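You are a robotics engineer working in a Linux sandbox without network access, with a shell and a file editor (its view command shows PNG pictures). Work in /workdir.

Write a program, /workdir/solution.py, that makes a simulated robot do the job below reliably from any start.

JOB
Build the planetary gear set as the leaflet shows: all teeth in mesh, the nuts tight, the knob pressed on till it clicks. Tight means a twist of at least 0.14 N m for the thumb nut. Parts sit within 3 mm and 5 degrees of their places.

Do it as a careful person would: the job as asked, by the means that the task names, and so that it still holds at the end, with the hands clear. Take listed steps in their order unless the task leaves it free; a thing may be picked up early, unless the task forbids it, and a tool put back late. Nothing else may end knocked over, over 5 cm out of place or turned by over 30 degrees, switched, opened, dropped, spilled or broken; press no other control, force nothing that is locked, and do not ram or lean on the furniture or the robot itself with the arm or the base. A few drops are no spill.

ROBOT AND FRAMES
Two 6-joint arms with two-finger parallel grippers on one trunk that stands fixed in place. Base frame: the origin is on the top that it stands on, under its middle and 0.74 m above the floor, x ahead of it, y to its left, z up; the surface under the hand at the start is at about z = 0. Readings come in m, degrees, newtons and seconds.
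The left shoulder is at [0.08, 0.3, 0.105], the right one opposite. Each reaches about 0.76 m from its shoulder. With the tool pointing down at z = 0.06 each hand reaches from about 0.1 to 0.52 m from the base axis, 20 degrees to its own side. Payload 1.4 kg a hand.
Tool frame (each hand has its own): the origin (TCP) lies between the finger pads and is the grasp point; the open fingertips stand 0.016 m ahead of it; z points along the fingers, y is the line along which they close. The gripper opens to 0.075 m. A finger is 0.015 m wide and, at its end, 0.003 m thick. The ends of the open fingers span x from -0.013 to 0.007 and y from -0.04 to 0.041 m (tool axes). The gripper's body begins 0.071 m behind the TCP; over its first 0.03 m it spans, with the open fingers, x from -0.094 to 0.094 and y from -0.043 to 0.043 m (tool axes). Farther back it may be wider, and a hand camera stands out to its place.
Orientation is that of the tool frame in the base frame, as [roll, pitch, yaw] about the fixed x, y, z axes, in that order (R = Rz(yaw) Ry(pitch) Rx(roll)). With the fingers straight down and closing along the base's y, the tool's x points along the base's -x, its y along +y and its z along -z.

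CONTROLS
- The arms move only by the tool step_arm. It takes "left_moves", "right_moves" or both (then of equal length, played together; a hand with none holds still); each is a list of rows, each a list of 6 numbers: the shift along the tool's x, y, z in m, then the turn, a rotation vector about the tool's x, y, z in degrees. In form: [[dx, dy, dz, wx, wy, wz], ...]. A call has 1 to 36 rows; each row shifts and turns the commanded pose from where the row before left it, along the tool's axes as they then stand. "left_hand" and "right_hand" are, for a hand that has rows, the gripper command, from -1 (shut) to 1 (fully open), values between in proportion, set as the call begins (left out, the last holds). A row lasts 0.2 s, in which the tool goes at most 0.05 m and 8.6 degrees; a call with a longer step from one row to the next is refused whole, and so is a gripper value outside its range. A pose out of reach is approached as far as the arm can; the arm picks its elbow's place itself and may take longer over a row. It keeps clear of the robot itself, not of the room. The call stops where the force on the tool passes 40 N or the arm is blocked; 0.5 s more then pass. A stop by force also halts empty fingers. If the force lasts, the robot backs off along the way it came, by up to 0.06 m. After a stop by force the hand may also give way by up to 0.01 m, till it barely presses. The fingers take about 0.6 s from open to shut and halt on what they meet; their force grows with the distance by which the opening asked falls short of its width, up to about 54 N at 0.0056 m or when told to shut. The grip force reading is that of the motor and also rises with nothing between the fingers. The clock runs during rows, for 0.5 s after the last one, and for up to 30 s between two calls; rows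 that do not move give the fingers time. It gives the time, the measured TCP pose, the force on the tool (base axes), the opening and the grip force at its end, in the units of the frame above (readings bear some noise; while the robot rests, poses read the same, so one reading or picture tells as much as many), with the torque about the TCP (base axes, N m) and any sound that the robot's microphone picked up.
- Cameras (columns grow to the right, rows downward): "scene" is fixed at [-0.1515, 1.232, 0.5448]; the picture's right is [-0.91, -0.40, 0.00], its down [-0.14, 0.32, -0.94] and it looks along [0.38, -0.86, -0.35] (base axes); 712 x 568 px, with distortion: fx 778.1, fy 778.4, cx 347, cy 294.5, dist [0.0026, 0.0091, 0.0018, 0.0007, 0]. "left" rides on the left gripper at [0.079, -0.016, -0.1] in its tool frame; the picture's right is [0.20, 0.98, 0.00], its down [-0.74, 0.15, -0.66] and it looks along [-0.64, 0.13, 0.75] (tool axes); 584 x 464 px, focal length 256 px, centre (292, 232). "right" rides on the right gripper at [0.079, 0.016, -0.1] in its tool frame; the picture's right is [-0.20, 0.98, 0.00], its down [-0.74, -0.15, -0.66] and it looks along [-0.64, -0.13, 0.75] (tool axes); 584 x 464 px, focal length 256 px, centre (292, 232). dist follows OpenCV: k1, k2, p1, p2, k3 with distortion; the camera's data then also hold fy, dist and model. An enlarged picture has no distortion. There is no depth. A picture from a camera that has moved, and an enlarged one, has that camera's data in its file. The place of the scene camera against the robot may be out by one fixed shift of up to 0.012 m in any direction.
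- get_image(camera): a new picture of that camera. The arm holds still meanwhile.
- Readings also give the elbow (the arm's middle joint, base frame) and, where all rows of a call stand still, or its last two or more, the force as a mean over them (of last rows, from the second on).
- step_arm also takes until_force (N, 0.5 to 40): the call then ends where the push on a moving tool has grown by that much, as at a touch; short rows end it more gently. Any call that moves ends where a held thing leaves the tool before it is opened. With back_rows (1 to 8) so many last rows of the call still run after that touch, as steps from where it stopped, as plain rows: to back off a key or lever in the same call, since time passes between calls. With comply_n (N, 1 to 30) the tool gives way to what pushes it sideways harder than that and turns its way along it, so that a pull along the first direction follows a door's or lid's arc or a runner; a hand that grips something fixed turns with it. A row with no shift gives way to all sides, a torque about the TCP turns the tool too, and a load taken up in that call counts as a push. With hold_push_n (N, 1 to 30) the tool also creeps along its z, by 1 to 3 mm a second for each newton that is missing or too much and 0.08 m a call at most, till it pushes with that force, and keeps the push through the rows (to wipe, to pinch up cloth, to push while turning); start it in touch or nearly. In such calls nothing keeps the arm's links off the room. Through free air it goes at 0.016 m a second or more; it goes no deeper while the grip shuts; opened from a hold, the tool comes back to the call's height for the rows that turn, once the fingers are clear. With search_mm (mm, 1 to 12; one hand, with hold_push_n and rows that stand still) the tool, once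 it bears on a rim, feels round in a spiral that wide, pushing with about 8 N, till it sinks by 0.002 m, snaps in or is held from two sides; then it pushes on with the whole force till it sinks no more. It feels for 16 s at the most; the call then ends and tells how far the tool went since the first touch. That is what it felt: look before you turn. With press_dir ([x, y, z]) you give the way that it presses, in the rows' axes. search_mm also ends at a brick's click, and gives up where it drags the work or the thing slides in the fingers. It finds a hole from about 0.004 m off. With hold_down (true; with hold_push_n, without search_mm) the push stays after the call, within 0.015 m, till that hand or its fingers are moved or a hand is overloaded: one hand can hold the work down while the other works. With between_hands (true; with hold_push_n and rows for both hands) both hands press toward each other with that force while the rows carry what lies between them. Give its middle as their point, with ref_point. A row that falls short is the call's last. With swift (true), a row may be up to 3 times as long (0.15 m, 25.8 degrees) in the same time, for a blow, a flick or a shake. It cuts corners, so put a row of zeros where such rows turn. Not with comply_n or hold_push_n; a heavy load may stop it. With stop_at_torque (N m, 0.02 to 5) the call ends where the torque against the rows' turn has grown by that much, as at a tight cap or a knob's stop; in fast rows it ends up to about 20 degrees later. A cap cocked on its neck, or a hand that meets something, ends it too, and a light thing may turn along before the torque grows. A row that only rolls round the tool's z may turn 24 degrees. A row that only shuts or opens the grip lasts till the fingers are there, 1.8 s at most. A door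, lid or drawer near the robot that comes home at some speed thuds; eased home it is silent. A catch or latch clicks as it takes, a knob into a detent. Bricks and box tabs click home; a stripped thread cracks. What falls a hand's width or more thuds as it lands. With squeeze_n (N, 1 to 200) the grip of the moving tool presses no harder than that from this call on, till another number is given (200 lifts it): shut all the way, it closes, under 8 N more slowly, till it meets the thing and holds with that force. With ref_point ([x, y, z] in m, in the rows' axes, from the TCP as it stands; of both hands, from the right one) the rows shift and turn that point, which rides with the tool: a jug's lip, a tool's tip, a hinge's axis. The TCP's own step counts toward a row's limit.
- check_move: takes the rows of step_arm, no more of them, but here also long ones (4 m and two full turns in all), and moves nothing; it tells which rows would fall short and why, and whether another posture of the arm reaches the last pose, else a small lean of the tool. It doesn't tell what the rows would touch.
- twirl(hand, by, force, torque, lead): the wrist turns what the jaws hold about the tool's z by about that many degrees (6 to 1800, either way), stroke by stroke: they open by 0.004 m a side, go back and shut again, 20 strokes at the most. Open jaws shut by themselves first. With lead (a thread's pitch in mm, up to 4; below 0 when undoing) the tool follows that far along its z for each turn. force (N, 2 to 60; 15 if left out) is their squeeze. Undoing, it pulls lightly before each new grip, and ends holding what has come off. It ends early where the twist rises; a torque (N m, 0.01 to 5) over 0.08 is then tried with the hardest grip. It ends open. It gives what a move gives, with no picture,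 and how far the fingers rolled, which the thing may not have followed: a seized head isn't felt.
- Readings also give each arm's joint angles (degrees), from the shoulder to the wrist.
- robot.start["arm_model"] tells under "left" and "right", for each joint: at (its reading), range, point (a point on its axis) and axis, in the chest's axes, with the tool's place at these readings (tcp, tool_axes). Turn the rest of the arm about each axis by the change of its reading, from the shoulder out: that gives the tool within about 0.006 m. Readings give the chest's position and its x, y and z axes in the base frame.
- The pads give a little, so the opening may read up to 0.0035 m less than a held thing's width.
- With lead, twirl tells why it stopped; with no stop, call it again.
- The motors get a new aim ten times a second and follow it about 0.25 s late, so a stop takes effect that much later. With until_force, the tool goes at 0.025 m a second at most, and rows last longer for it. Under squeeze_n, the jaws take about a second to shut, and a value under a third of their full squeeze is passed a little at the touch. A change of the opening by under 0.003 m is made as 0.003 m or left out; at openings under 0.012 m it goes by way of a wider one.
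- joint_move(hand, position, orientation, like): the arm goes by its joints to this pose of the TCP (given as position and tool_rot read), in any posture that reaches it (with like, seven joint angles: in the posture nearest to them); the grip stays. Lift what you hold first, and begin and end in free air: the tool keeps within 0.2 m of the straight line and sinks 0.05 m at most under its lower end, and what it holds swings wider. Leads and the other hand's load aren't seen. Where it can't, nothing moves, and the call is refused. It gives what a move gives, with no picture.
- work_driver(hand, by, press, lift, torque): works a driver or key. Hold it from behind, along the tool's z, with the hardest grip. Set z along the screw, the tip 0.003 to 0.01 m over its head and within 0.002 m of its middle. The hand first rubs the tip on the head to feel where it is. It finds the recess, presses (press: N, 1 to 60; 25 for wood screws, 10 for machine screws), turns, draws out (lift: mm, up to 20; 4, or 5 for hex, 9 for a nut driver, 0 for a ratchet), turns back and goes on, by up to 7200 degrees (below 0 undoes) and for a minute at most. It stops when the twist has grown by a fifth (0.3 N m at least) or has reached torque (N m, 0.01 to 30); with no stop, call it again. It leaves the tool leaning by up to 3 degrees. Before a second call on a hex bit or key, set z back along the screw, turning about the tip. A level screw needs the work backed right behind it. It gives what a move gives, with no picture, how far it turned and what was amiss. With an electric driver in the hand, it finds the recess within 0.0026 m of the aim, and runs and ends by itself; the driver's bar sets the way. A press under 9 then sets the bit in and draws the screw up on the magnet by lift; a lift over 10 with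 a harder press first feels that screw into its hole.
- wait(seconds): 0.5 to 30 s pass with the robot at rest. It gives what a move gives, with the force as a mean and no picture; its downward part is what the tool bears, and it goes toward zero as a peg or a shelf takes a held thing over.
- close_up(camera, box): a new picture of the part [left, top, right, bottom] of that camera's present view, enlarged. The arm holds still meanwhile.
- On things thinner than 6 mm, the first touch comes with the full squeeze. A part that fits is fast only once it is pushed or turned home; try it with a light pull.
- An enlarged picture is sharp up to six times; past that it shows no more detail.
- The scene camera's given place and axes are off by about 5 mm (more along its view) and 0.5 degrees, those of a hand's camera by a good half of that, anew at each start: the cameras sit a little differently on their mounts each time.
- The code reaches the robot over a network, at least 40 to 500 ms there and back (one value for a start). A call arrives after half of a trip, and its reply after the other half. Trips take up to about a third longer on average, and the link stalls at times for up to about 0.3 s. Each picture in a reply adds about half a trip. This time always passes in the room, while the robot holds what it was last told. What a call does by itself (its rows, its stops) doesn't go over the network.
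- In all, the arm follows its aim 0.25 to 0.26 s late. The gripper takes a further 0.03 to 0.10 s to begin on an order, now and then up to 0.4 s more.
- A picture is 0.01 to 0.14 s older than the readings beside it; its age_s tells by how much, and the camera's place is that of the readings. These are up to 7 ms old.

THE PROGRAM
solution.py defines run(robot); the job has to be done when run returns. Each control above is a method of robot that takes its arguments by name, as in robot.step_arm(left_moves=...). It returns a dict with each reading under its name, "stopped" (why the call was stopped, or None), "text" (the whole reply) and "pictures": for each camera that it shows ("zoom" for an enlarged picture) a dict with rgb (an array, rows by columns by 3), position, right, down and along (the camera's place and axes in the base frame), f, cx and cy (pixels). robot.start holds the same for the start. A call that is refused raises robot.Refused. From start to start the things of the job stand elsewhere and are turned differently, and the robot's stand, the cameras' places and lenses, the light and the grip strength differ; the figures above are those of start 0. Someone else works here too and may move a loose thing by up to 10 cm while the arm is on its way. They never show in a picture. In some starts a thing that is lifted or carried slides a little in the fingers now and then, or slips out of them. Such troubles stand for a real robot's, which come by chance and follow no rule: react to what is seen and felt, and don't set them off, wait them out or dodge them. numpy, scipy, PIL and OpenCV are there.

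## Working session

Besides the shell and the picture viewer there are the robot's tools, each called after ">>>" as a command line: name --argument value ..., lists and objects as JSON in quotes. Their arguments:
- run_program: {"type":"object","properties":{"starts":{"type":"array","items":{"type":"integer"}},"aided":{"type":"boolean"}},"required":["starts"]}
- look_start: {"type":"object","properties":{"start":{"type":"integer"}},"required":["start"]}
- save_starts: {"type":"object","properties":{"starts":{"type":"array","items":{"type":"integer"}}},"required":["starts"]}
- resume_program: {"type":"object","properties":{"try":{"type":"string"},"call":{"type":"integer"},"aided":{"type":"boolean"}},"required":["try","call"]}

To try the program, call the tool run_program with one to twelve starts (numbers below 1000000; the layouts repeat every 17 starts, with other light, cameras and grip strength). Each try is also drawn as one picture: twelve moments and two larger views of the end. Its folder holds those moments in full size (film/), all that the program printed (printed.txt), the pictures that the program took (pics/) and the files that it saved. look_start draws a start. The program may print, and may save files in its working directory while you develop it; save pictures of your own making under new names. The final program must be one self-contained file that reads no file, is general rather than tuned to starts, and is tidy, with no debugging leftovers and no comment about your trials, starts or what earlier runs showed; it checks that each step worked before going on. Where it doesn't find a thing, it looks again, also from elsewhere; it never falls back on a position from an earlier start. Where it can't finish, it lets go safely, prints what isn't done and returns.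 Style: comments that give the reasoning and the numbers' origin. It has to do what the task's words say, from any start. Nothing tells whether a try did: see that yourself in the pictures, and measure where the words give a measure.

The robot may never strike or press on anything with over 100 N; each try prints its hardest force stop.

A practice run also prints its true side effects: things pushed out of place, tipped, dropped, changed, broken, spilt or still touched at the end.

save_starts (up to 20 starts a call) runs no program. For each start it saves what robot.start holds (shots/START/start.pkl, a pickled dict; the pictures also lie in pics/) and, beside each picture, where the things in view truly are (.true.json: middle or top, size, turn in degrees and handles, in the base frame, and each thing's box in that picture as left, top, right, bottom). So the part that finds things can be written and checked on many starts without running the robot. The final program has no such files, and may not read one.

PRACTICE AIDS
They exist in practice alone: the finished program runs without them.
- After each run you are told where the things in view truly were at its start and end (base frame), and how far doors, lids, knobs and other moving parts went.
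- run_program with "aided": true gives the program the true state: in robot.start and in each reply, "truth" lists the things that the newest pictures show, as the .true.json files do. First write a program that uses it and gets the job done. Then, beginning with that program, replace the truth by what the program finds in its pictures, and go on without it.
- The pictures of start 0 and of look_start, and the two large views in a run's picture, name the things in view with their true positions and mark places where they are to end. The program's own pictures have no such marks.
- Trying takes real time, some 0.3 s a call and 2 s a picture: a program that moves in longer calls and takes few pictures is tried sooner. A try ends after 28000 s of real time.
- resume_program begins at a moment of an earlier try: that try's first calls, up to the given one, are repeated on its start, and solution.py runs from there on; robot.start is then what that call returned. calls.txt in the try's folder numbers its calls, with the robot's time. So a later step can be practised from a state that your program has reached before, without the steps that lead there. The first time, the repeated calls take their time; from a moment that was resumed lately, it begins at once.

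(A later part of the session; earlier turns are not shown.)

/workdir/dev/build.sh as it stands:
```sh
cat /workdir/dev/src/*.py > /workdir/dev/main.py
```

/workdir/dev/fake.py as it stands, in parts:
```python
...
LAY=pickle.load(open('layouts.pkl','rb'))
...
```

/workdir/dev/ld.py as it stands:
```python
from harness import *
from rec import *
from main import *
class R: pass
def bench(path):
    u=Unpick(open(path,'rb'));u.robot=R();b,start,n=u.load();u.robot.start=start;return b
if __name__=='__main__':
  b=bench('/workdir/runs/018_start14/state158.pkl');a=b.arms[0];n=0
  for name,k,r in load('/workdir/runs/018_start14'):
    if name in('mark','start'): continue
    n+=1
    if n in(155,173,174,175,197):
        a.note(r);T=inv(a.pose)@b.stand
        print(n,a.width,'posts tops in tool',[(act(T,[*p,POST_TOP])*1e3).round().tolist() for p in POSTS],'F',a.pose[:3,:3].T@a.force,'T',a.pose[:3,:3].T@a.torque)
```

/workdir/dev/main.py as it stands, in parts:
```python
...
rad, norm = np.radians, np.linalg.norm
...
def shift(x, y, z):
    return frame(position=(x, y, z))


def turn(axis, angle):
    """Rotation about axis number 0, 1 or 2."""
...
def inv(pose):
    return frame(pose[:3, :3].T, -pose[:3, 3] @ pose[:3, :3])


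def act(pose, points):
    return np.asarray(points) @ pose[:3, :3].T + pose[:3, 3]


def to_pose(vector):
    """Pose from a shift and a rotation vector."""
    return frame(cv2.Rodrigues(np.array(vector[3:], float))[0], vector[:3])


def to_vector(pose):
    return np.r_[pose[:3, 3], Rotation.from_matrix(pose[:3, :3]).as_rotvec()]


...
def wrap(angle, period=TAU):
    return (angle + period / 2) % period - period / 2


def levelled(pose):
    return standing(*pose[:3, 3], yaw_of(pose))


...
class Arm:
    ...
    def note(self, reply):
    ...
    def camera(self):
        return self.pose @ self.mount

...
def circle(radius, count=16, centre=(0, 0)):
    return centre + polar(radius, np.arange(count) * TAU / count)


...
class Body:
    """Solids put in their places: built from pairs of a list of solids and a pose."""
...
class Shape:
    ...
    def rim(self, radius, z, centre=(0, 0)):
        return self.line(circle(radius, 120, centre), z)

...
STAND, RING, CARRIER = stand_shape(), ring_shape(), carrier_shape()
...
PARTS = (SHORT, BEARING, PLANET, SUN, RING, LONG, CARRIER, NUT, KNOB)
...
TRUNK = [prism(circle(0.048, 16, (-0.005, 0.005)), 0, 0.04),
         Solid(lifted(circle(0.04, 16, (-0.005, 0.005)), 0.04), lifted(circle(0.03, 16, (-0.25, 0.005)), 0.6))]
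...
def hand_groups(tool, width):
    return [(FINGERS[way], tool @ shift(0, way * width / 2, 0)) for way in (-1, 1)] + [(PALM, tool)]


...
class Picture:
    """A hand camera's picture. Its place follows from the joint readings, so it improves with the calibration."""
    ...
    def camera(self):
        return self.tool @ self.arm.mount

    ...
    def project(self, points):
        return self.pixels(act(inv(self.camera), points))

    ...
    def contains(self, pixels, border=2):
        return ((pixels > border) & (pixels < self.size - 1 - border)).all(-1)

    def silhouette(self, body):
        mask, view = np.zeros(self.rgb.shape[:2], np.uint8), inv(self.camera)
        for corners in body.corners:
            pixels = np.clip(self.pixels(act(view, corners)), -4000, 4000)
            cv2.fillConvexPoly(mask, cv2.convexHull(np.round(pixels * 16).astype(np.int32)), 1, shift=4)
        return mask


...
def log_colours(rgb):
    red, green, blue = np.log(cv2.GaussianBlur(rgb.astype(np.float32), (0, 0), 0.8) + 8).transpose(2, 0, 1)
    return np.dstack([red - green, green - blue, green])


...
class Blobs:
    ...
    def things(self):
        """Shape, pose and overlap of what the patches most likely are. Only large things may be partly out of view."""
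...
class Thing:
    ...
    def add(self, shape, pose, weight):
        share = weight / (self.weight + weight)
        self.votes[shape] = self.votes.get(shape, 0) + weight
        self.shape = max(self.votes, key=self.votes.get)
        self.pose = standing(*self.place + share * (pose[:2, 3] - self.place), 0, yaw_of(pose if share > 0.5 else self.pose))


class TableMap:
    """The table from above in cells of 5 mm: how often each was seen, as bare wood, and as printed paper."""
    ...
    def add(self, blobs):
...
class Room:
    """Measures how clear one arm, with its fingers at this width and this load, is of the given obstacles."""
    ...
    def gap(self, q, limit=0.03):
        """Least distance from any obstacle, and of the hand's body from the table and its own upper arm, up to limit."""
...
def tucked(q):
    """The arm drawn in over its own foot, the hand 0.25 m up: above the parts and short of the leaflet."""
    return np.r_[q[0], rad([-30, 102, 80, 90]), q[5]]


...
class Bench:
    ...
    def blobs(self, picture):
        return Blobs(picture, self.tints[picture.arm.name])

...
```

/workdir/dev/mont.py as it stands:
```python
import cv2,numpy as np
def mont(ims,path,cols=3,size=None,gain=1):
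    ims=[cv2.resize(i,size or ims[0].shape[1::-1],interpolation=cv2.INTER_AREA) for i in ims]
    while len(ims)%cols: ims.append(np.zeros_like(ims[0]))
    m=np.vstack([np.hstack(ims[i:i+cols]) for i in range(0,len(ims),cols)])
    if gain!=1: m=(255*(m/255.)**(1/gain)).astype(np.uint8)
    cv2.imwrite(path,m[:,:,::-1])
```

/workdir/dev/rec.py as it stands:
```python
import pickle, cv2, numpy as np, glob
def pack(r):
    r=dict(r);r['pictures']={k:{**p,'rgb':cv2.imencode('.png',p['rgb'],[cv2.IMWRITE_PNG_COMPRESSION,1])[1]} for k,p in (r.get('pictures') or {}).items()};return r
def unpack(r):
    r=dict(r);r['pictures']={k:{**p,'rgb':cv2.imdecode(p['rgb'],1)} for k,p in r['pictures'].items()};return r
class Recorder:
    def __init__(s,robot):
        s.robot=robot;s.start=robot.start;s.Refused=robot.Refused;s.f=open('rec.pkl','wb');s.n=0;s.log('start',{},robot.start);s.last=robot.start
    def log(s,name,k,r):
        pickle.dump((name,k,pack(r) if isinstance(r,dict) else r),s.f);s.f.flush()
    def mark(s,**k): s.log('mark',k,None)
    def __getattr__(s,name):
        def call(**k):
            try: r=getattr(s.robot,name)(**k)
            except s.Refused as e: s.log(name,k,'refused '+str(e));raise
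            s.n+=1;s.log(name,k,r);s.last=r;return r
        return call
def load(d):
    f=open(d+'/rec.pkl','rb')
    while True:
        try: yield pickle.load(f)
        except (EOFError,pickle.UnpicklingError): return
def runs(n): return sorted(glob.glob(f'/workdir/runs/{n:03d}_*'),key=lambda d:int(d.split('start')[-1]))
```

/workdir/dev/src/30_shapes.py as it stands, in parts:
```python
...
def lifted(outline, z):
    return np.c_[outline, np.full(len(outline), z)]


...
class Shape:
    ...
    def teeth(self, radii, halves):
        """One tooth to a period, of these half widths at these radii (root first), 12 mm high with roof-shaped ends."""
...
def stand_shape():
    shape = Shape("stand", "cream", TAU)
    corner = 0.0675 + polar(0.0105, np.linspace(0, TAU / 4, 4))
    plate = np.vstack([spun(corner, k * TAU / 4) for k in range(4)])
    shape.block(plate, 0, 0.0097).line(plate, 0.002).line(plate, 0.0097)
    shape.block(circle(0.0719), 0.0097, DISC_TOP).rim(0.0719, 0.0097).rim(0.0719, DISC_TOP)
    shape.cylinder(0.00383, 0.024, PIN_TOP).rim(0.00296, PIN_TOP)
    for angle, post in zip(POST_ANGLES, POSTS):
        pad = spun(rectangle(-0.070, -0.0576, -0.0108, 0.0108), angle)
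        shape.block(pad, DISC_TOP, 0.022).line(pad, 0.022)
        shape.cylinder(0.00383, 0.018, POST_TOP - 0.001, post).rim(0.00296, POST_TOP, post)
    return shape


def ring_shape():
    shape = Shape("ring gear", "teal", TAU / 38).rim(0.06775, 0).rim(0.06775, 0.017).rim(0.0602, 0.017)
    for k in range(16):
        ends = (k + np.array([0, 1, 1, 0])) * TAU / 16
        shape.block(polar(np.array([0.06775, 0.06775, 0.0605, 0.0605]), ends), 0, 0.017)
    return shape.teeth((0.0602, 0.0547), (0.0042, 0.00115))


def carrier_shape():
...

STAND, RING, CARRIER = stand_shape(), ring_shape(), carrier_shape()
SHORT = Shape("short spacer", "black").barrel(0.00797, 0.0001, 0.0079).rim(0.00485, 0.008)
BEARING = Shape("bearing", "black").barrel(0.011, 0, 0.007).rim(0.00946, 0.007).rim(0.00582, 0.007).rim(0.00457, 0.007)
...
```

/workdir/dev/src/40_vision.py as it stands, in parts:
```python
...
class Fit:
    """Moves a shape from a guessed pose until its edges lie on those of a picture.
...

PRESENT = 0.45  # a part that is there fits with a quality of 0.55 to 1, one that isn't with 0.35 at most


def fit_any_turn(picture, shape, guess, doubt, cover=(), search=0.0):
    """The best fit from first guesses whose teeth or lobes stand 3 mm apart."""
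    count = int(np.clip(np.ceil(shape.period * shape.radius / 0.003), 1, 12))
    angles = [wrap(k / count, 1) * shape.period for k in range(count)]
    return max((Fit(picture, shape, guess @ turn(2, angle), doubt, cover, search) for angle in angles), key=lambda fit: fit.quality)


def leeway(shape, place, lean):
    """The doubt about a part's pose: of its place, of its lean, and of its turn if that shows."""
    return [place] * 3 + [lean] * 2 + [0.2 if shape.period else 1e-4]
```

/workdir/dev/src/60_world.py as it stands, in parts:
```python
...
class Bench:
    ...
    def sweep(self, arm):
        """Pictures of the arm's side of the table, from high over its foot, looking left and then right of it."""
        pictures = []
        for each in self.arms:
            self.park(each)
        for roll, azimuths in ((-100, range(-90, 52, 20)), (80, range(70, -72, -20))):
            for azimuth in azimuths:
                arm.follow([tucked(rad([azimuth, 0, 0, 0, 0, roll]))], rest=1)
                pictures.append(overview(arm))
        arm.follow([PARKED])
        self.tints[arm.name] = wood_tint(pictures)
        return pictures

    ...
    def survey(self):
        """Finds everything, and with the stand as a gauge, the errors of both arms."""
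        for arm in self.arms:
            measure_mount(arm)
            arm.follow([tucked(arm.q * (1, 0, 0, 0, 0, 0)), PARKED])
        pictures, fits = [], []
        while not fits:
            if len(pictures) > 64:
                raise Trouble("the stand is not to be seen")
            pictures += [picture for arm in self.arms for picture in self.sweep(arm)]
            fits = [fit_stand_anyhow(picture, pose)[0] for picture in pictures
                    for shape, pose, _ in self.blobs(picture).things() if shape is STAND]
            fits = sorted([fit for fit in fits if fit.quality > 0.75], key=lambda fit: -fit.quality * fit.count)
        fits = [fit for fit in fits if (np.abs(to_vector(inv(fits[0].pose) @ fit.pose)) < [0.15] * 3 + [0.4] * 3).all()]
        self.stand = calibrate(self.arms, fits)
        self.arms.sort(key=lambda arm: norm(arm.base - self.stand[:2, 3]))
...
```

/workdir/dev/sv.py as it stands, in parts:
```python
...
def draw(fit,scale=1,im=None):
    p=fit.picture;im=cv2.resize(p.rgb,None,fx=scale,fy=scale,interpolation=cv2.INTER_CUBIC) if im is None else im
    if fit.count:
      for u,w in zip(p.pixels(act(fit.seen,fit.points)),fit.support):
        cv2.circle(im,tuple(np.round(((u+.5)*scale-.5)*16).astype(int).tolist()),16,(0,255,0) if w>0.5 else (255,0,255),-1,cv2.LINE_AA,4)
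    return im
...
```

View /workdir/dev/a.png

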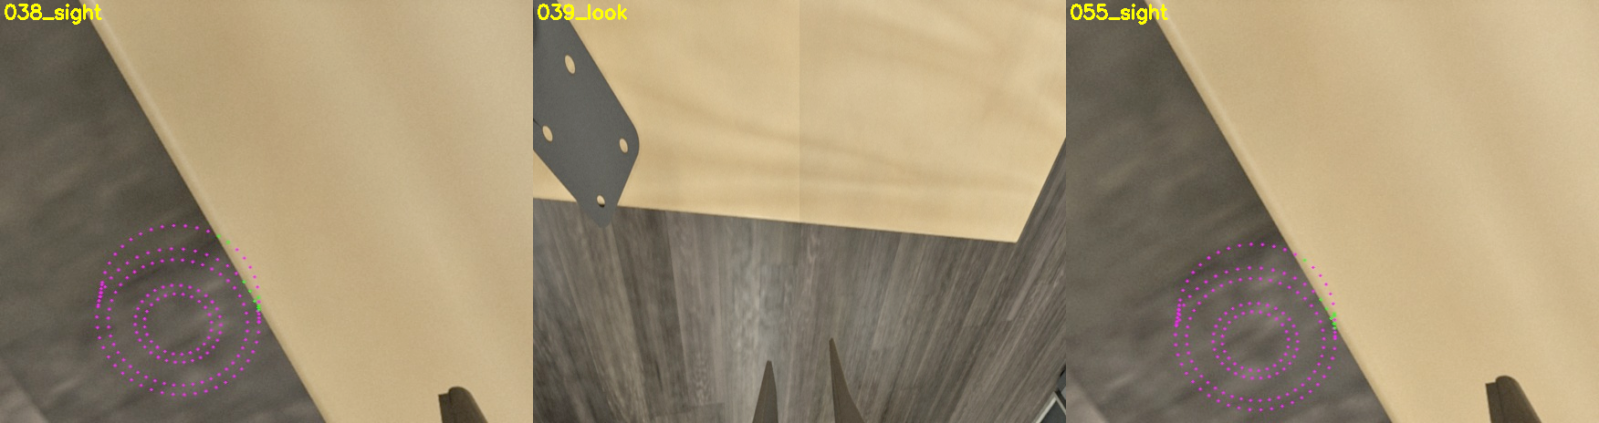

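```bash
cd /workdir/dev; cat > pics.py <<'EOF'
"""Rebuilds Picture objects from a recording."""
from rec import *
from main import *
import ld,glob
def states(d): return sorted(glob.glob(d+'/state*.pkl'),key=lambda p:int(p.split('state')[-1][:-4]))
def sweeps(d,b,last=110):
    n=0;prev=None;out=[];A={a.name:a for a in b.arms}
    for name,k,r in load(d):
        if name in('mark','start'): continue
        n+=1
        if n>last: break
        if name=='step_arm':
            for a in b.arms: a.note(r)
        if name=='close_up' and k['box']==[0,0,292,232]: prev=unpack(r)['pictures']['zoom']
        if name=='close_up' and k['box']==[292,0,584,232]:
            out.append(Picture(A[k['camera']],{**prev,'rgb':np.hstack([prev['rgb'],unpack(r)['pictures']['zoom']['rgb']])}))
    return out
class Still(Picture):
    tool=camera=None
    def __init__(s,rgb,m): s.rgb,s.f,s.centre,s.width,s.tool,s.camera=rgb,m['f'],m['centre'],m['width'],m['tool'],m['camera'];s.size=np.array(rgb.shape[1::-1])
def marks(d,want=lambda m:True):
    last=None
    for name,k,r in load(d):
        if name=='close_up': last=r
        if name=='mark' and k['what']=='fit' and want(k): yield k,Still(unpack(last)['pictures']['zoom']['rgb'],k),last.get('truth')
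SH={s.name:s for s in PARTS+(STAND,)}
EOF
cat > t2.py <<'EOF'
from pics import *
from mont import mont
d='/workdir/runs/025_start4';b=ld.bench(states(d)[0]);ims=[]
for p in sweeps(d,b):
    px=p.project(np.array([0.001,-.118,0]))
    if p.contains(px) and act(inv(p.camera),[0.001,-.118,0])[2]>0:
        B=b.blobs(p);im=p.rgb.copy();im[cv2.Canny(B.other*255,50,100)>0]=(0,255,0);cv2.circle(im,px.astype(int),30,(255,0,0),1);ims.append(im);print(p.arm.name,np.degrees(p.q).round(),[(s.name,po[:2,3].round(2),round(o,2)) for s,po,o in B.things()])
mont(ims,'a.png',2,size=(780,310),gain=1.2)
EOF
python t2.py; grep -c look ../runs/025_start4/log.txt
```

```text
right [ 70. -30. 102.  80.  91.  80.] [('long spacer', array([0.35, 0.02]), np.float64(0.72)), ('bearing', array([ 0.28, -0.04]), np.float64(0.95)), ('short spacer', array([ 0.15, -0.13]), np.float64(0.88)), ('long spacer', array([ 0.16, -0.03]), np.float64(0.82)), ('short spacer', array([0.23, 0.19]), np.float64(0.82)), ('planet gear', array([0.16, 0.07]), np.float64(0.94)), ('planet gear', array([ 0.06, -0.08]), np.float64(0.93)), ('planet gear', array([0.14, 0.24]), np.float64(0.93))]
17
```

View /workdir/dev/a.png

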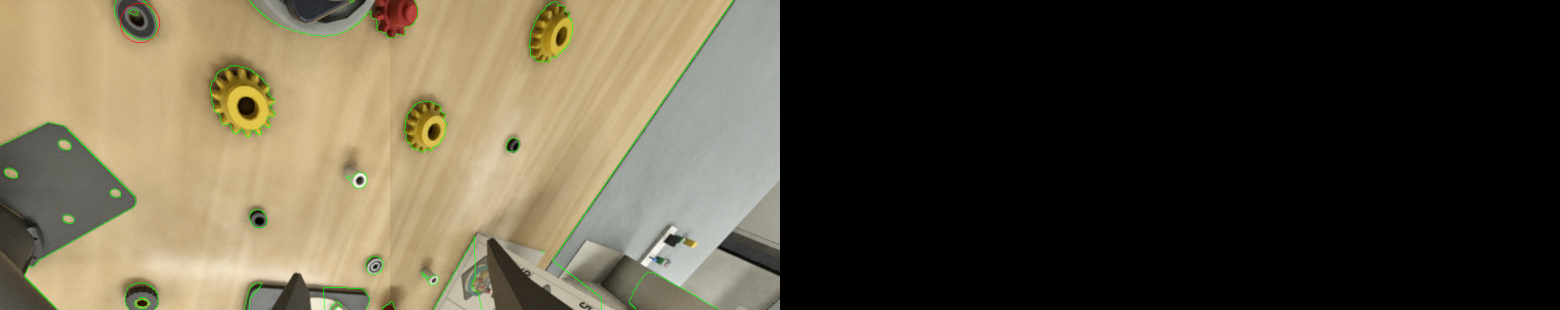

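```bash
cd /workdir/dev; cat > t2.py <<'EOF'
from pics import *
from fake import Robot,LAY
d='/workdir/runs/025_start4';b=ld.bench(states(d)[0]);P=sweeps(d,b)[0];M=TableMap();ims=[]
for plan in ([(-100,range(-90,52,20)),(80,range(70,-72,-20))],[(-100,range(-110,52,20)),(80,range(90,-72,-20))]):
    cnt=np.zeros(M.SIZE)
    for a in b.arms:
        a.offset[:]=0;P.arm=a
        for roll,az in plan:
            for z in az:
                P.q=tucked(rad([z,0,0,0,0,roll]))
                clear=cv2.dilate(P.silhouette(Body(*hand_groups(P.tool,.075))),np.ones((3,3)),iterations=int(P.f/30))==0
                ok=cv2.remap(clear.astype(np.uint8),P.project(M.points).astype(np.float32),None,cv2.INTER_NEAREST)
                ok=cv2.erode(ok,np.ones((9,9)))
                cnt+=ok*np.minimum(1,(0.45/norm(M.points-P.camera[:3,3],axis=2))**4)
                room=Room(a,[(TRUNK,np.eye(4))],.075)
                if z in(90,-110): print(z,room.gap(P.q,.1))
    im=cv2.applyColorMap((np.clip(cnt/3,0,1)**.5*255).astype(np.uint8),cv2.COLORMAP_VIRIDIS)[::-1,::-1];im=cv2.resize(im,None,fx=2,fy=2)
    for s in LAY:
        for n,p in LAY[s]['things']: cv2.circle(im,(int((1-p[1,3])*400),int((1.1-p[0,3])*400)),2,(0,0,255),-1)
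    ims.append(im[60:])
cv2.imwrite('a.png',np.hstack(ims))
EOF
python t2.py
```

```text
-110 0.1
90 0.061865197154668844
-110 0.1
90 0.06094827126907315
```

View /workdir/dev/a.png

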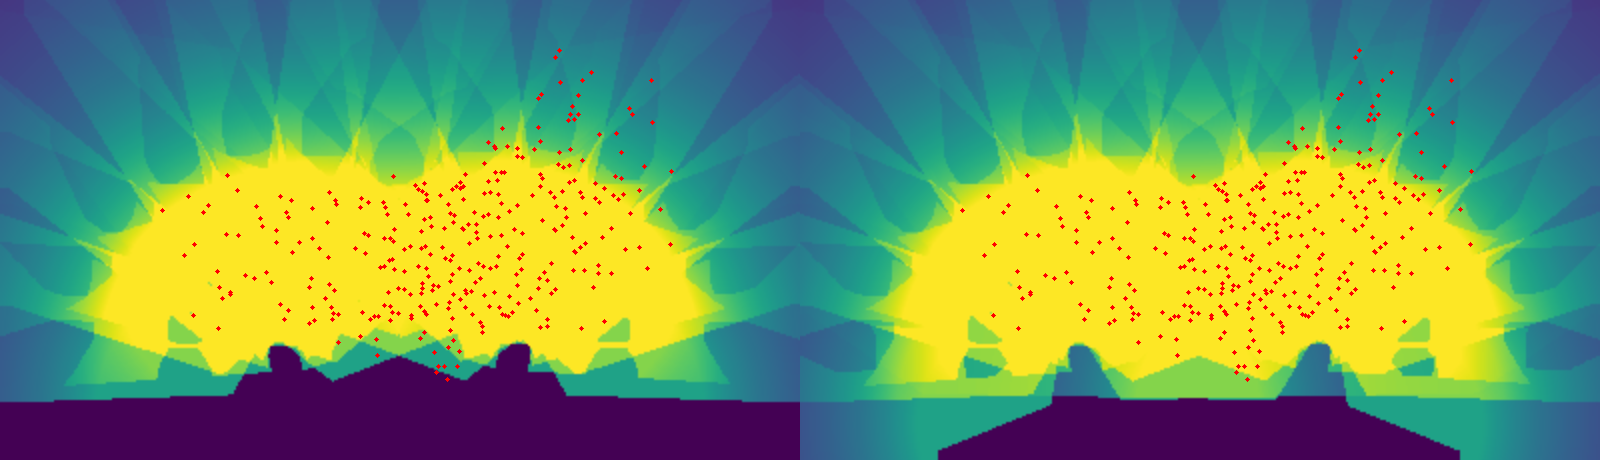

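```bash
cd /workdir/dev; python - <<'EOF'
p='src/40_vision.py';s=open(p).read()
a=s.index('\n\n\nPRESENT')
s=s[:a].rstrip('\n')+'''


PRESENT = 0.45  # a part that is there fits with a quality of 0.55 to 1, one that isn't with 0.35 at most


def fit_any_turn(picture, shape, guess, doubt, cover=(), search=0.0):
    """The best fit from first guesses whose teeth or lobes stand 3 mm apart. A wide part may lie far off at its rim."""
    count = int(np.clip(np.ceil(shape.period * shape.radius / 0.003), 1, 12))
    guesses = [guess @ turn(2, wrap(k / count, 1) * shape.period) for k in range(count)]
    fits = [Fit(picture, shape, guess, doubt, cover, search, max(0.002, 0.15 * shape.radius)) for guess in guesses]
    if shape.radius > 0.03:
        fits = [Fit(picture, shape, fit.pose, doubt, cover) for fit in fits]
    return max(fits, key=lambda fit: fit.quality)


def leeway(shape, place, lean):
    """The doubt about a part's pose: of its place, of its lean, and of its turn if that shows."""
    return [place] * 3 + [lean + 0.3 * shape.radius] * 2 + [0.2 if shape.period else 1e-4]
'''
open(p,'w').write(s)
p='src/60_world.py';s=open(p).read()
s=s.replace('(80, range(70, -72, -20))','(80, range(90, -72, -20))').replace('len(pictures) > 64','len(pictures) > 70')
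open(p,'w').write(s)
EOF
sh build.sh; cat > t2.py <<'EOF'
from pics import *
import time
rng=np.random.default_rng(0);R={}
for d in runs(25):
  seen=set()
  for m,p,tr in marks(d,lambda m:m['tag'][0] in('held','sight')):
    sh=SH[m['shape']];kind=m['tag'][0]
    if (sh,kind) in seen and sh not in(RING,CARRIER): continue
    seen.add((sh,kind));g=p.camera@m['seen'];t0=time.time();qs=[]
    for j in range(3):
        if kind=='held':
            G=p.tool@to_pose(np.r_[rng.normal(0,.001,3),rng.normal(0,.04,3)]*(j>0))@inv(p.tool)@g
            f=fit_any_turn(p,sh,G,leeway(sh,.004,.1),search=.005)
        else:
            G=shift(*rng.normal(0,(.004,.004,.002))*(j>0))@levelled(g)@turn(2,rng.uniform(0,sh.period)*(j>0))
            f=fit_any_turn(p,sh,G,np.multiply(leeway(sh,.01,.01),(1,1,.3,1,1,1)),search=.015)
        qs.append(f.quality)
    R.setdefault((kind,sh.name),[]).append('%.0f>%s'%(m['quality']*100,'/'.join('%.0f'%(q*100) for q in qs)))
for k,v in sorted(R.items()): print(k,' '.join(v))
EOF
OMP_NUM_THREADS=1 python t2.py
```

```text
('held', 'bearing') 80>80/77/79 72>74/72/71 69>66/67/64 64>60/60/59
('held', 'carrier') 92>92/92/92 97>97/97/97 98>99/99/99 94>93/93/93 95>94/94/94 92>93/93/93 91>91/91/91 84>89/87/89
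('held', 'knob') 83>84/84/82 83>84/84/84 76>75/75/38 81>64/65/80
('held', 'long spacer') 82>78/78/78 78>77/73/78 80>78/80/80 86>86/88/88
('held', 'planet gear') 79>79/79/80 84>85/85/85 87>87/87/86 85>83/83/85
('held', 'ring gear') 71>86/84/44 68>82/82/42 82>82/82/42 92>92/54/91 89>89/89/89 44>91/91/91 44>93/93/93 91>92/92/92 91>92/83/91 91>92/92/92 92>92/58/92 87>87/62/87 31>91/91/91 37>94/93/94 92>93/92/92 88>88/88/88 88>88/88/88 95>95/96/95 84>84/84/85 20>80/80/80 21>80/47/80 45>82/81/81 33>80/80/31 22>77/77/78 62>90/54/58 61>88/88/45
('held', 'short spacer') 71>77/74/74 75>77/77/77 69>77/77/73 64>69/71/72
('held', 'sun gear') 77>77/77/75 74>74/75/75 79>81/80/81 81>82/82/81
('held', 'thumb nut') 61>69/69/71 70>71/70/73 70>72/73/73 70>68/70/69
('sight', 'bearing') 78>78/77/78 92>92/92/92 5>6/5/5 85>85/85/85
('sight', 'carrier') 98>98/97/97 97>97/96/96 99>100/99/99 98>98/98/98 100>100/100/100 100>100/100/100 95>95/95/96 89>91/89/92
('sight', 'knob') 89>90/89/90 90>89/91/89 91>91/91/91 83>83/85/84
('sight', 'long spacer') 85>85/85/85 84>84/84/83 81>81/80/81 81>81/81/81
('sight', 'planet gear') 83>83/83/83 85>85/85/85 82>82/82/82 82>80/81/81
('sight', 'ring gear') 97>98/98/98 94>94/94/94 97>97/97/97 94>94/94/95 98>98/99/98 96>96/97/96 98>98/98/98 98>98/98/98 95>95/95/95 95>95/95/95 94>94/94/94 98>98/98/98 98>97/97/97 97>98/98/98 97>97/97/97 98>98/98/98 98>97/96/97 97>97/97/97 58>92/92/92 48>93/93/53 97>96/97/97 94>94/94/36 56>93/94/38 51>91/40/91
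('sight', 'short spacer') 80>80/81/80 83>83/83/83 81>81/81/81 66>65/66/66
('sight', 'sun gear') 80>81/82/82 88>89/90/88 84>83/83/84 83>84/84/84
('sight', 'thumb nut') 64>63/63/64 73>72/73/72 74>75/75/75 68>68/67/69
```

```bash
cd /workdir/dev; python - <<'EOF'
p='src/40_vision.py';s=open(p).read()
a=s.index('def fit_any_turn');b=s.index('def leeway')
s=s[:a]+'''def fit_any_turn(picture, shape, guess, doubt, cover=(), search=0.0):
    """The best fit from first guesses whose teeth or lobes stand 3 mm apart."""
    count = int(np.clip(np.ceil(shape.period * shape.radius / 0.003), 1, 12))
    guesses = [guess @ turn(2, wrap(k / count, 1) * shape.period) for k in range(count)]
    if shape.radius > 0.03:  # a slight lean puts the rim of a wide part far off: it is fitted roughly first
        leans = [np.eye(4)] + [turn(axis, way * min(doubt[3], 0.05)) for axis in (0, 1) for way in (-1, 1)]
        rough = [Fit(picture, shape, guess @ lean, doubt, cover, search, 0.01) for guess, lean in zip(guesses * 2, leans * 2)]
        rough = max(rough, key=lambda fit: fit.quality)
        guesses, search = [rough.pose @ inv(guess) @ other for other in guesses], 0.0
    return max((Fit(picture, shape, guess, doubt, cover, search) for guess in guesses), key=lambda fit: fit.quality)


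'''+s[b:]
open(p,'w').write(s)
EOF
sh build.sh; sed -i 's/if (sh,kind) in seen and sh not in(RING,CARRIER): continue/if sh not in(RING,CARRIER): continue/' t2.py; time OMP_NUM_THREADS=1 python t2.py
```

```text
('held', 'carrier') 92>92/92/92 97>97/97/97 98>99/99/99 94>93/93/93 95>94/94/94 92>93/93/93 91>91/91/91 84>89/87/89
('held', 'ring gear') 71>86/86/86 68>82/82/82 82>82/82/82 92>92/92/91 89>89/89/47 44>91/81/34 44>93/93/93 91>92/51/92 91>91/91/91 91>92/92/92 92>92/92/91 87>87/86/44 31>91/91/91 37>94/94/94 92>92/92/92 88>88/88/88 88>88/88/88 95>95/95/65 84>84/84/84 20>80/80/32 21>80/80/79 45>82/82/82 33>79/80/80 22>77/77/77 62>90/90/90 61>88/88/88
('sight', 'carrier') 98>98/98/98 97>97/97/96 99>100/99/100 98>98/98/98 100>100/100/100 100>100/99/100 95>95/96/95 89>91/89/90
('sight', 'ring gear') 97>98/98/98 94>94/94/94 97>96/97/97 94>94/94/94 98>99/99/49 96>97/97/97 98>98/98/98 98>98/98/98 95>95/95/95 95>95/95/95 94>94/94/55 98>98/98/98 98>97/97/97 97>98/98/98 97>97/97/97 98>98/98/98 98>97/97/97 97>97/97/97 58>91/91/92 48>93/93/43 97>96/97/96 94>94/94/95 56>94/38/93 51>91/91/91
real	1m38.480s
user	1m29.156s
sys	0m10.708s
```

```bash
cd /workdir/dev; python - <<'EOF'
p='src/40_vision.py';s=open(p).read()
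a=s.index('def fit_any_turn');b=s.index('def leeway')
s=s[:a]+'''def fit_any_turn(picture, shape, guess, doubt, cover=(), search=0.0):
    """The best fit from first guesses whose teeth or lobes stand 3 mm apart."""
    count = int(np.clip(np.ceil(shape.period * shape.radius / 0.003), 1, 12))
    turns = [turn(2, wrap(k / count, 1) * shape.period) for k in range(count)]
    fits = [Fit(picture, shape, guess @ spin, doubt, cover, search) for spin in turns]
    # A slight lean puts the rim of a wide part far off. Till that fits well, rough fits from scattered guesses go first.
    scatter = np.random.default_rng(0).normal(0, np.minimum(doubt, [0.003] * 3 + [0.03] * 3), (8, 6))
    for error in scatter[:8 * (shape.radius > 0.03)]:
        if max(fit.quality for fit in fits) < 0.75:
            rough = Fit(picture, shape, guess @ to_pose(error), doubt, cover, search, 0.01)
            fits += [Fit(picture, shape, rough.pose @ spin, doubt, cover, reach=0.003) for spin in turns[:4]]
    return max(fits, key=lambda fit: fit.quality)


'''+s[b:]
open(p,'w').write(s)
EOF
sh build.sh; time OMP_NUM_THREADS=1 python t2.py
```

```text
('held', 'carrier') 92>92/92/92 97>97/97/97 98>99/98/99 94>93/93/93 95>94/94/94 92>93/93/93 91>91/91/91 84>87/88/82
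('held', 'ring gear') 71>85/84/85 68>82/82/82 82>82/82/82 92>92/92/92 89>89/89/89 44>92/42/42 44>92/38/93 91>92/92/93 91>91/91/91 91>91/90/90 92>92/92/91 87>87/87/43 31>91/76/92 37>94/93/93 92>93/92/92 88>88/89/88 88>88/88/88 95>95/95/96 84>84/84/85 20>81/82/46 21>80/80/80 45>81/82/81 33>79/80/81 22>78/78/78 62>90/91/88 61>88/88/88
('sight', 'carrier') 98>98/98/98 97>97/97/96 99>100/99/99 98>98/98/98 100>100/100/100 100>100/99/100 95>95/96/95 89>91/89/90
('sight', 'ring gear') 97>98/97/98 94>94/94/93 97>97/97/98 94>94/94/95 98>98/98/98 96>96/97/97 98>98/76/98 98>98/99/98 95>94/79/95 95>94/95/95 94>94/94/94 98>98/98/97 98>98/98/97 97>98/97/98 97>97/96/97 98>98/98/98 98>97/97/97 97>97/97/96 58>93/93/80 48>93/93/52 97>96/96/96 94>94/94/94 56>94/42/93 51>91/90/91
real	1m14.554s
user	1m6.570s
sys	0m8.900s
```

```bash
cd /workdir/dev; python - <<'EOF'
p='src/30_shapes.py';s=open(p).read()
s=s.replace('    return shape.teeth((0.0602, 0.0547), (0.0042, 0.00115))\n','    return shape\n')
s=s.replace('STAND, RING, CARRIER = stand_shape(), ring_shape(), carrier_shape()\n','STAND, CARRIER = stand_shape(), carrier_shape()\nBARE_RING, RING = ring_shape(), ring_shape().teeth((0.0602, 0.0547), (0.0042, 0.00115))\n')
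open(p,'w').write(s)
p='src/40_vision.py';s=open(p).read()
a=s.index('def fit_any_turn');b=s.index('def leeway')
s=s[:a]+'''def fit_any_turn(picture, shape, guess, doubt, cover=(), search=0.0):
    """The best fit from first guesses whose teeth or lobes stand 3 mm apart."""
    count = int(np.clip(np.ceil(shape.period * shape.radius / 0.003), 1, 12))
    starts = [(guess, search)]
    if shape is RING:  # a slight lean puts its rim far off, and its many teeth would hold the fit there
        for first in (0.0, search):
            rough = Fit(picture, BARE_RING, guess, doubt, cover, first, 0.012)
            starts.append((Fit(picture, BARE_RING, rough.pose, doubt, cover, reach=0.005).pose, 0.0))
    fits = [Fit(picture, shape, pose @ turn(2, wrap(k / count, 1) * shape.period), doubt, cover, first)
            for pose, first in starts for k in range(count)]
    return max(fits, key=lambda fit: fit.quality)


'''+s[b:]
open(p,'w').write(s)
EOF
sh build.sh; sed -i 's/if sh not in(RING,CARRIER): continue/if sh not in(RING,): continue/' t2.py; time OMP_NUM_THREADS=1 python t2.py
```

```text
('held', 'ring gear') 71>86/86/86 68>82/82/82 82>82/82/83 92>92/92/92 89>89/89/88 44>92/92/42 44>93/43/40 91>92/92/92 91>91/92/91 91>91/91/91 92>92/92/92 87>87/87/87 31>91/38/91 37>94/94/50 92>93/92/53 88>88/88/89 88>88/40/88 95>95/96/95 84>84/84/84 20>81/80/80 21>80/80/80 45>84/81/82 33>80/80/80 22>78/79/28 62>90/90/90 61>88/88/88
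('sight', 'ring gear') 97>98/98/98 94>94/94/94 97>97/97/98 94>94/94/95 98>98/99/98 96>97/97/97 98>98/98/52 98>98/98/98 95>95/95/95 95>95/96/95 94>94/52/94 98>98/98/98 98>98/98/98 97>98/98/98 97>97/48/43 98>98/98/98 98>97/97/97 97>97/96/98 58>93/61/92 48>93/93/93 97>96/97/96 94>94/94/95 56>94/93/94 51>91/91/52
real	1m1.690s
user	0m57.360s
sys	0m4.969s
```

```bash
cd /workdir/dev; cat > t3.py <<'EOF'
from pics import *
from sv import draw
from mont import mont
rng=np.random.default_rng(0);ims=[]
for d in runs(25):
  for m,p,tr in marks(d,lambda m:m['tag'][0] in('held','sight') and m['shape']=='ring gear'):
    sh=RING;kind=m['tag'][0];g=p.camera@m['seen']
    for j in range(3):
        if kind=='held': G=p.tool@to_pose(np.r_[rng.normal(0,.001,3),rng.normal(0,.04,3)]*(j>0))@inv(p.tool)@g;D=leeway(sh,.004,.1);S=.005
        else: G=shift(*rng.normal(0,(.004,.004,.002))*(j>0))@levelled(g)@turn(2,rng.uniform(0,sh.period)*(j>0));D=np.multiply(leeway(sh,.01,.01),(1,1,.3,1,1,1));S=.015
        if len(ims)<6:
          f=fit_any_turn(p,sh,G,D,search=S)
          if f.quality<.6:
            r=Fit(p,BARE_RING,G,D,(),0,.012);r2=Fit(p,BARE_RING,r.pose,D,(),reach=.005);print(kind,f.quality,r.quality,r2.quality,(to_vector(inv(g)@G)*1e3).round(),(to_vector(inv(g)@r2.pose)*1e3).round());ims.append(draw(r2,1,None))
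mont(ims,'a.png',3,size=(500,400),gain=1.4)
EOF
OMP_NUM_THREADS=1 python t3.py
```

```text
held 0.42258064516129035 0.29411764705882354 0.28 [ -0.  -1.  -1. -81. -35.  -4.] [   2.   -1.   -3. -101.  -45.    5.]
held 0.4304635761589404 0.46938775510204084 0.4794520547945205 [  0.   2.   0. -47. -62.  55.] [ -3.   4.   1. -34.  11.  77.]
held 0.3987730061349693 0.4012738853503185 0.42857142857142855 [ -1.  -1.  -4. -87.   3.   2.] [   2.   -1.   -7.  -48. -103.  -81.]
sight 0.5184210526315789 0.2865853658536585 0.31547619047619047 [11. -1.  0.  9. -0. 10.] [  8.  -2.  -1.  26.  13. -65.]
sight 0.5164179104477612 0.32 0.3672316384180791 [  2. -15.   0.  11.   6. 125.] [ 3. -9. -1. 49. -7. 44.]
held 0.37966101694915255 0.5038759689922481 0.5 [ -4.   1.  -3. -55. -31.  59.] [ -3.   1.   2. -44.  -9.  91.]
```

View /workdir/dev/a.png

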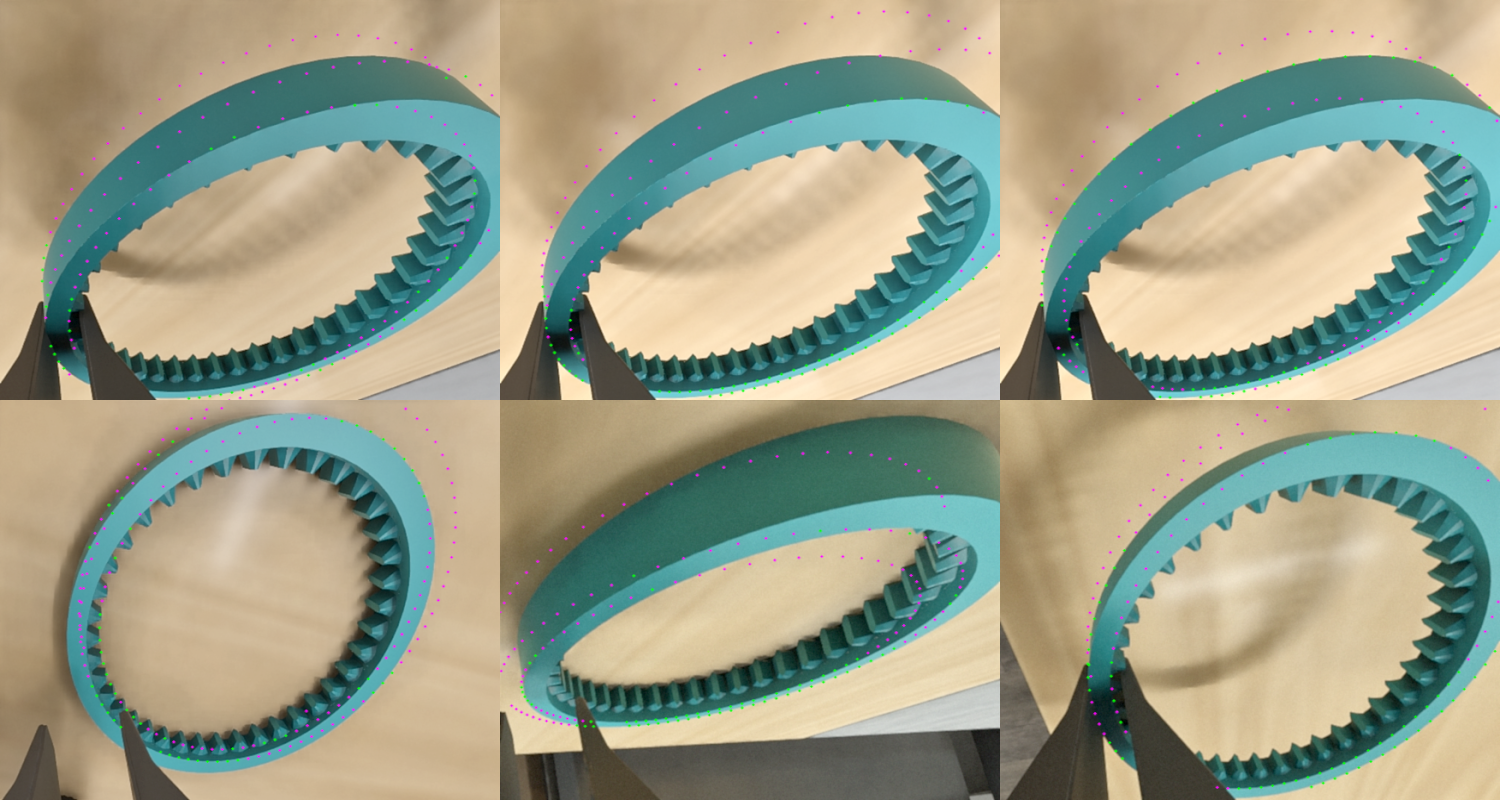

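```bash
cd /workdir/dev; python - <<'EOF'
p='src/30_shapes.py';s=open(p).read()
s=s.replace('0.0605]), ends), 0, 0.017)\n    return shape\n','0.0605]), ends), 0, 0.017)\n    return shape.teeth((0.0602, 0.0547), (0.0042, 0.00115))\n')
s=s.replace('STAND, CARRIER = stand_shape(), carrier_shape()\nBARE_RING, RING = ring_shape(), ring_shape().teeth((0.0602, 0.0547), (0.0042, 0.00115))\n','STAND, RING, CARRIER = stand_shape(), ring_shape(), carrier_shape()\n')
open(p,'w').write(s)
p='src/40_vision.py';s=open(p).read()
a=s.index('def fit_any_turn');b=s.index('def leeway')
s=s[:a]+'''def outline_ring(picture, guess, doubt):
    """The ring's rough pose, from how far the largest teal patch extends in each direction."""
    teal = (log_colours(picture.rgb)[..., 0] < -0.3).astype(np.uint8)
    patches = cv2.findContours(cv2.morphologyEx(teal, cv2.MORPH_OPEN, np.ones((3, 3))), cv2.RETR_EXTERNAL, cv2.CHAIN_APPROX_SIMPLE)[0]
    if not patches:
        return guess
    pixels, ways = max(patches, key=cv2.contourArea)[:, 0], circle(1, 36)
    ways = ways[picture.contains(pixels[(pixels @ ways.T).argmax(0)], 3)]
    rims = np.vstack([lifted(circle(RING.radius, 90), z) for z in (0, RING.height)])

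    def misses(x):
        extent = (picture.project(act(guess @ to_pose(x), rims)) @ ways.T).max(0)
        return np.r_[(extent - (pixels @ ways.T).max(0)) / 3, x / doubt]

    return guess @ to_pose(least_squares(misses, np.zeros(6), x_scale=doubt, loss="soft_l1").x)


def fit_any_turn(picture, shape, guess, doubt, cover=(), search=0.0):
    """The best fit from first guesses whose teeth or lobes stand 3 mm apart."""
    count = int(np.clip(np.ceil(shape.period * shape.radius / 0.003), 1, 12))
    starts = [(guess, search)]
    if shape is RING:  # a slight lean puts its rim so far off that the edges would be mixed up
        starts.append((outline_ring(picture, guess, doubt), 0.0))
    fits = [Fit(picture, shape, pose @ turn(2, wrap(k / count, 1) * shape.period), doubt, cover, first)
            for pose, first in starts for k in range(count)]
    return max(fits, key=lambda fit: fit.quality)


'''+s[b:]
open(p,'w').write(s)
EOF
sh build.sh; time OMP_NUM_THREADS=1 python t2.py; grep -h "seen " ../runs/025*/log.txt | awk '{print $3,$4,$(NF-2)}' | sed 's/\[.* / /' | sort | awk '{k=$1; a[k]=a[k]" "$NF} END{for(k in a) print k,a[k]}'
```

```text
('held', 'ring gear') 71>85/85/86 68>82/82/82 82>82/82/63 92>92/92/92 89>90/90/89 44>92/92/91 44>93/93/93 91>92/92/92 91>91/91/91 91>91/91/91 92>92/92/91 87>87/86/87 31>92/91/91 37>94/94/94 92>93/92/91 88>89/89/89 88>88/88/88 95>95/95/95 84>84/84/84 20>81/81/80 21>80/81/80 45>81/81/81 33>80/80/80 22>78/78/78 62>90/90/91 61>89/88/88
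('sight', 'ring gear') 97>98/98/98 94>94/94/94 97>97/97/98 94>94/95/95 98>98/99/98 96>97/96/97 98>98/98/98 98>98/98/98 95>95/95/95 95>95/95/95 94>94/94/94 98>98/98/98 98>98/97/98 97>98/98/98 97>97/97/97 98>98/97/98 98>97/97/96 97>97/97/97 58>93/92/92 48>93/93/93 97>96/97/96 94>94/94/95 56>94/94/93 51>91/91/91
ring  q0.90 q0.93 q0.94 q0.94
thumb  q0.58 q0.60 q0.64 q0.65 q0.67 q0.69 q0.70 q0.70 q0.71 q0.72 q0.73 q0.77
short  q0.73 q0.76 q0.79 q0.82 q0.84 q0.87 q0.87 q0.87 q0.88 q0.89 q0.89 q0.89
long  q0.77 q0.78 q0.79 q0.80 q0.80 q0.80 q0.80 q0.81 q0.83 q0.83 q0.84 q0.86
carrier  q0.95 q0.96 q0.97 q0.98
bearing  q0.88 q0.89 q0.89 q0.89 q0.90 q0.92 q0.92 q0.93 q0.94 q0.94 q0.94 q0.94
sun  q0.82 q0.82 q0.88 q0.96
planet  q0.83 q0.83 q0.84 q0.85 q0.86 q0.86 q0.87 q0.87 q0.88 q0.88 q0.91 q0.91
real	0m48.297s
user	0m44.712s
sys	0m4.202s
```

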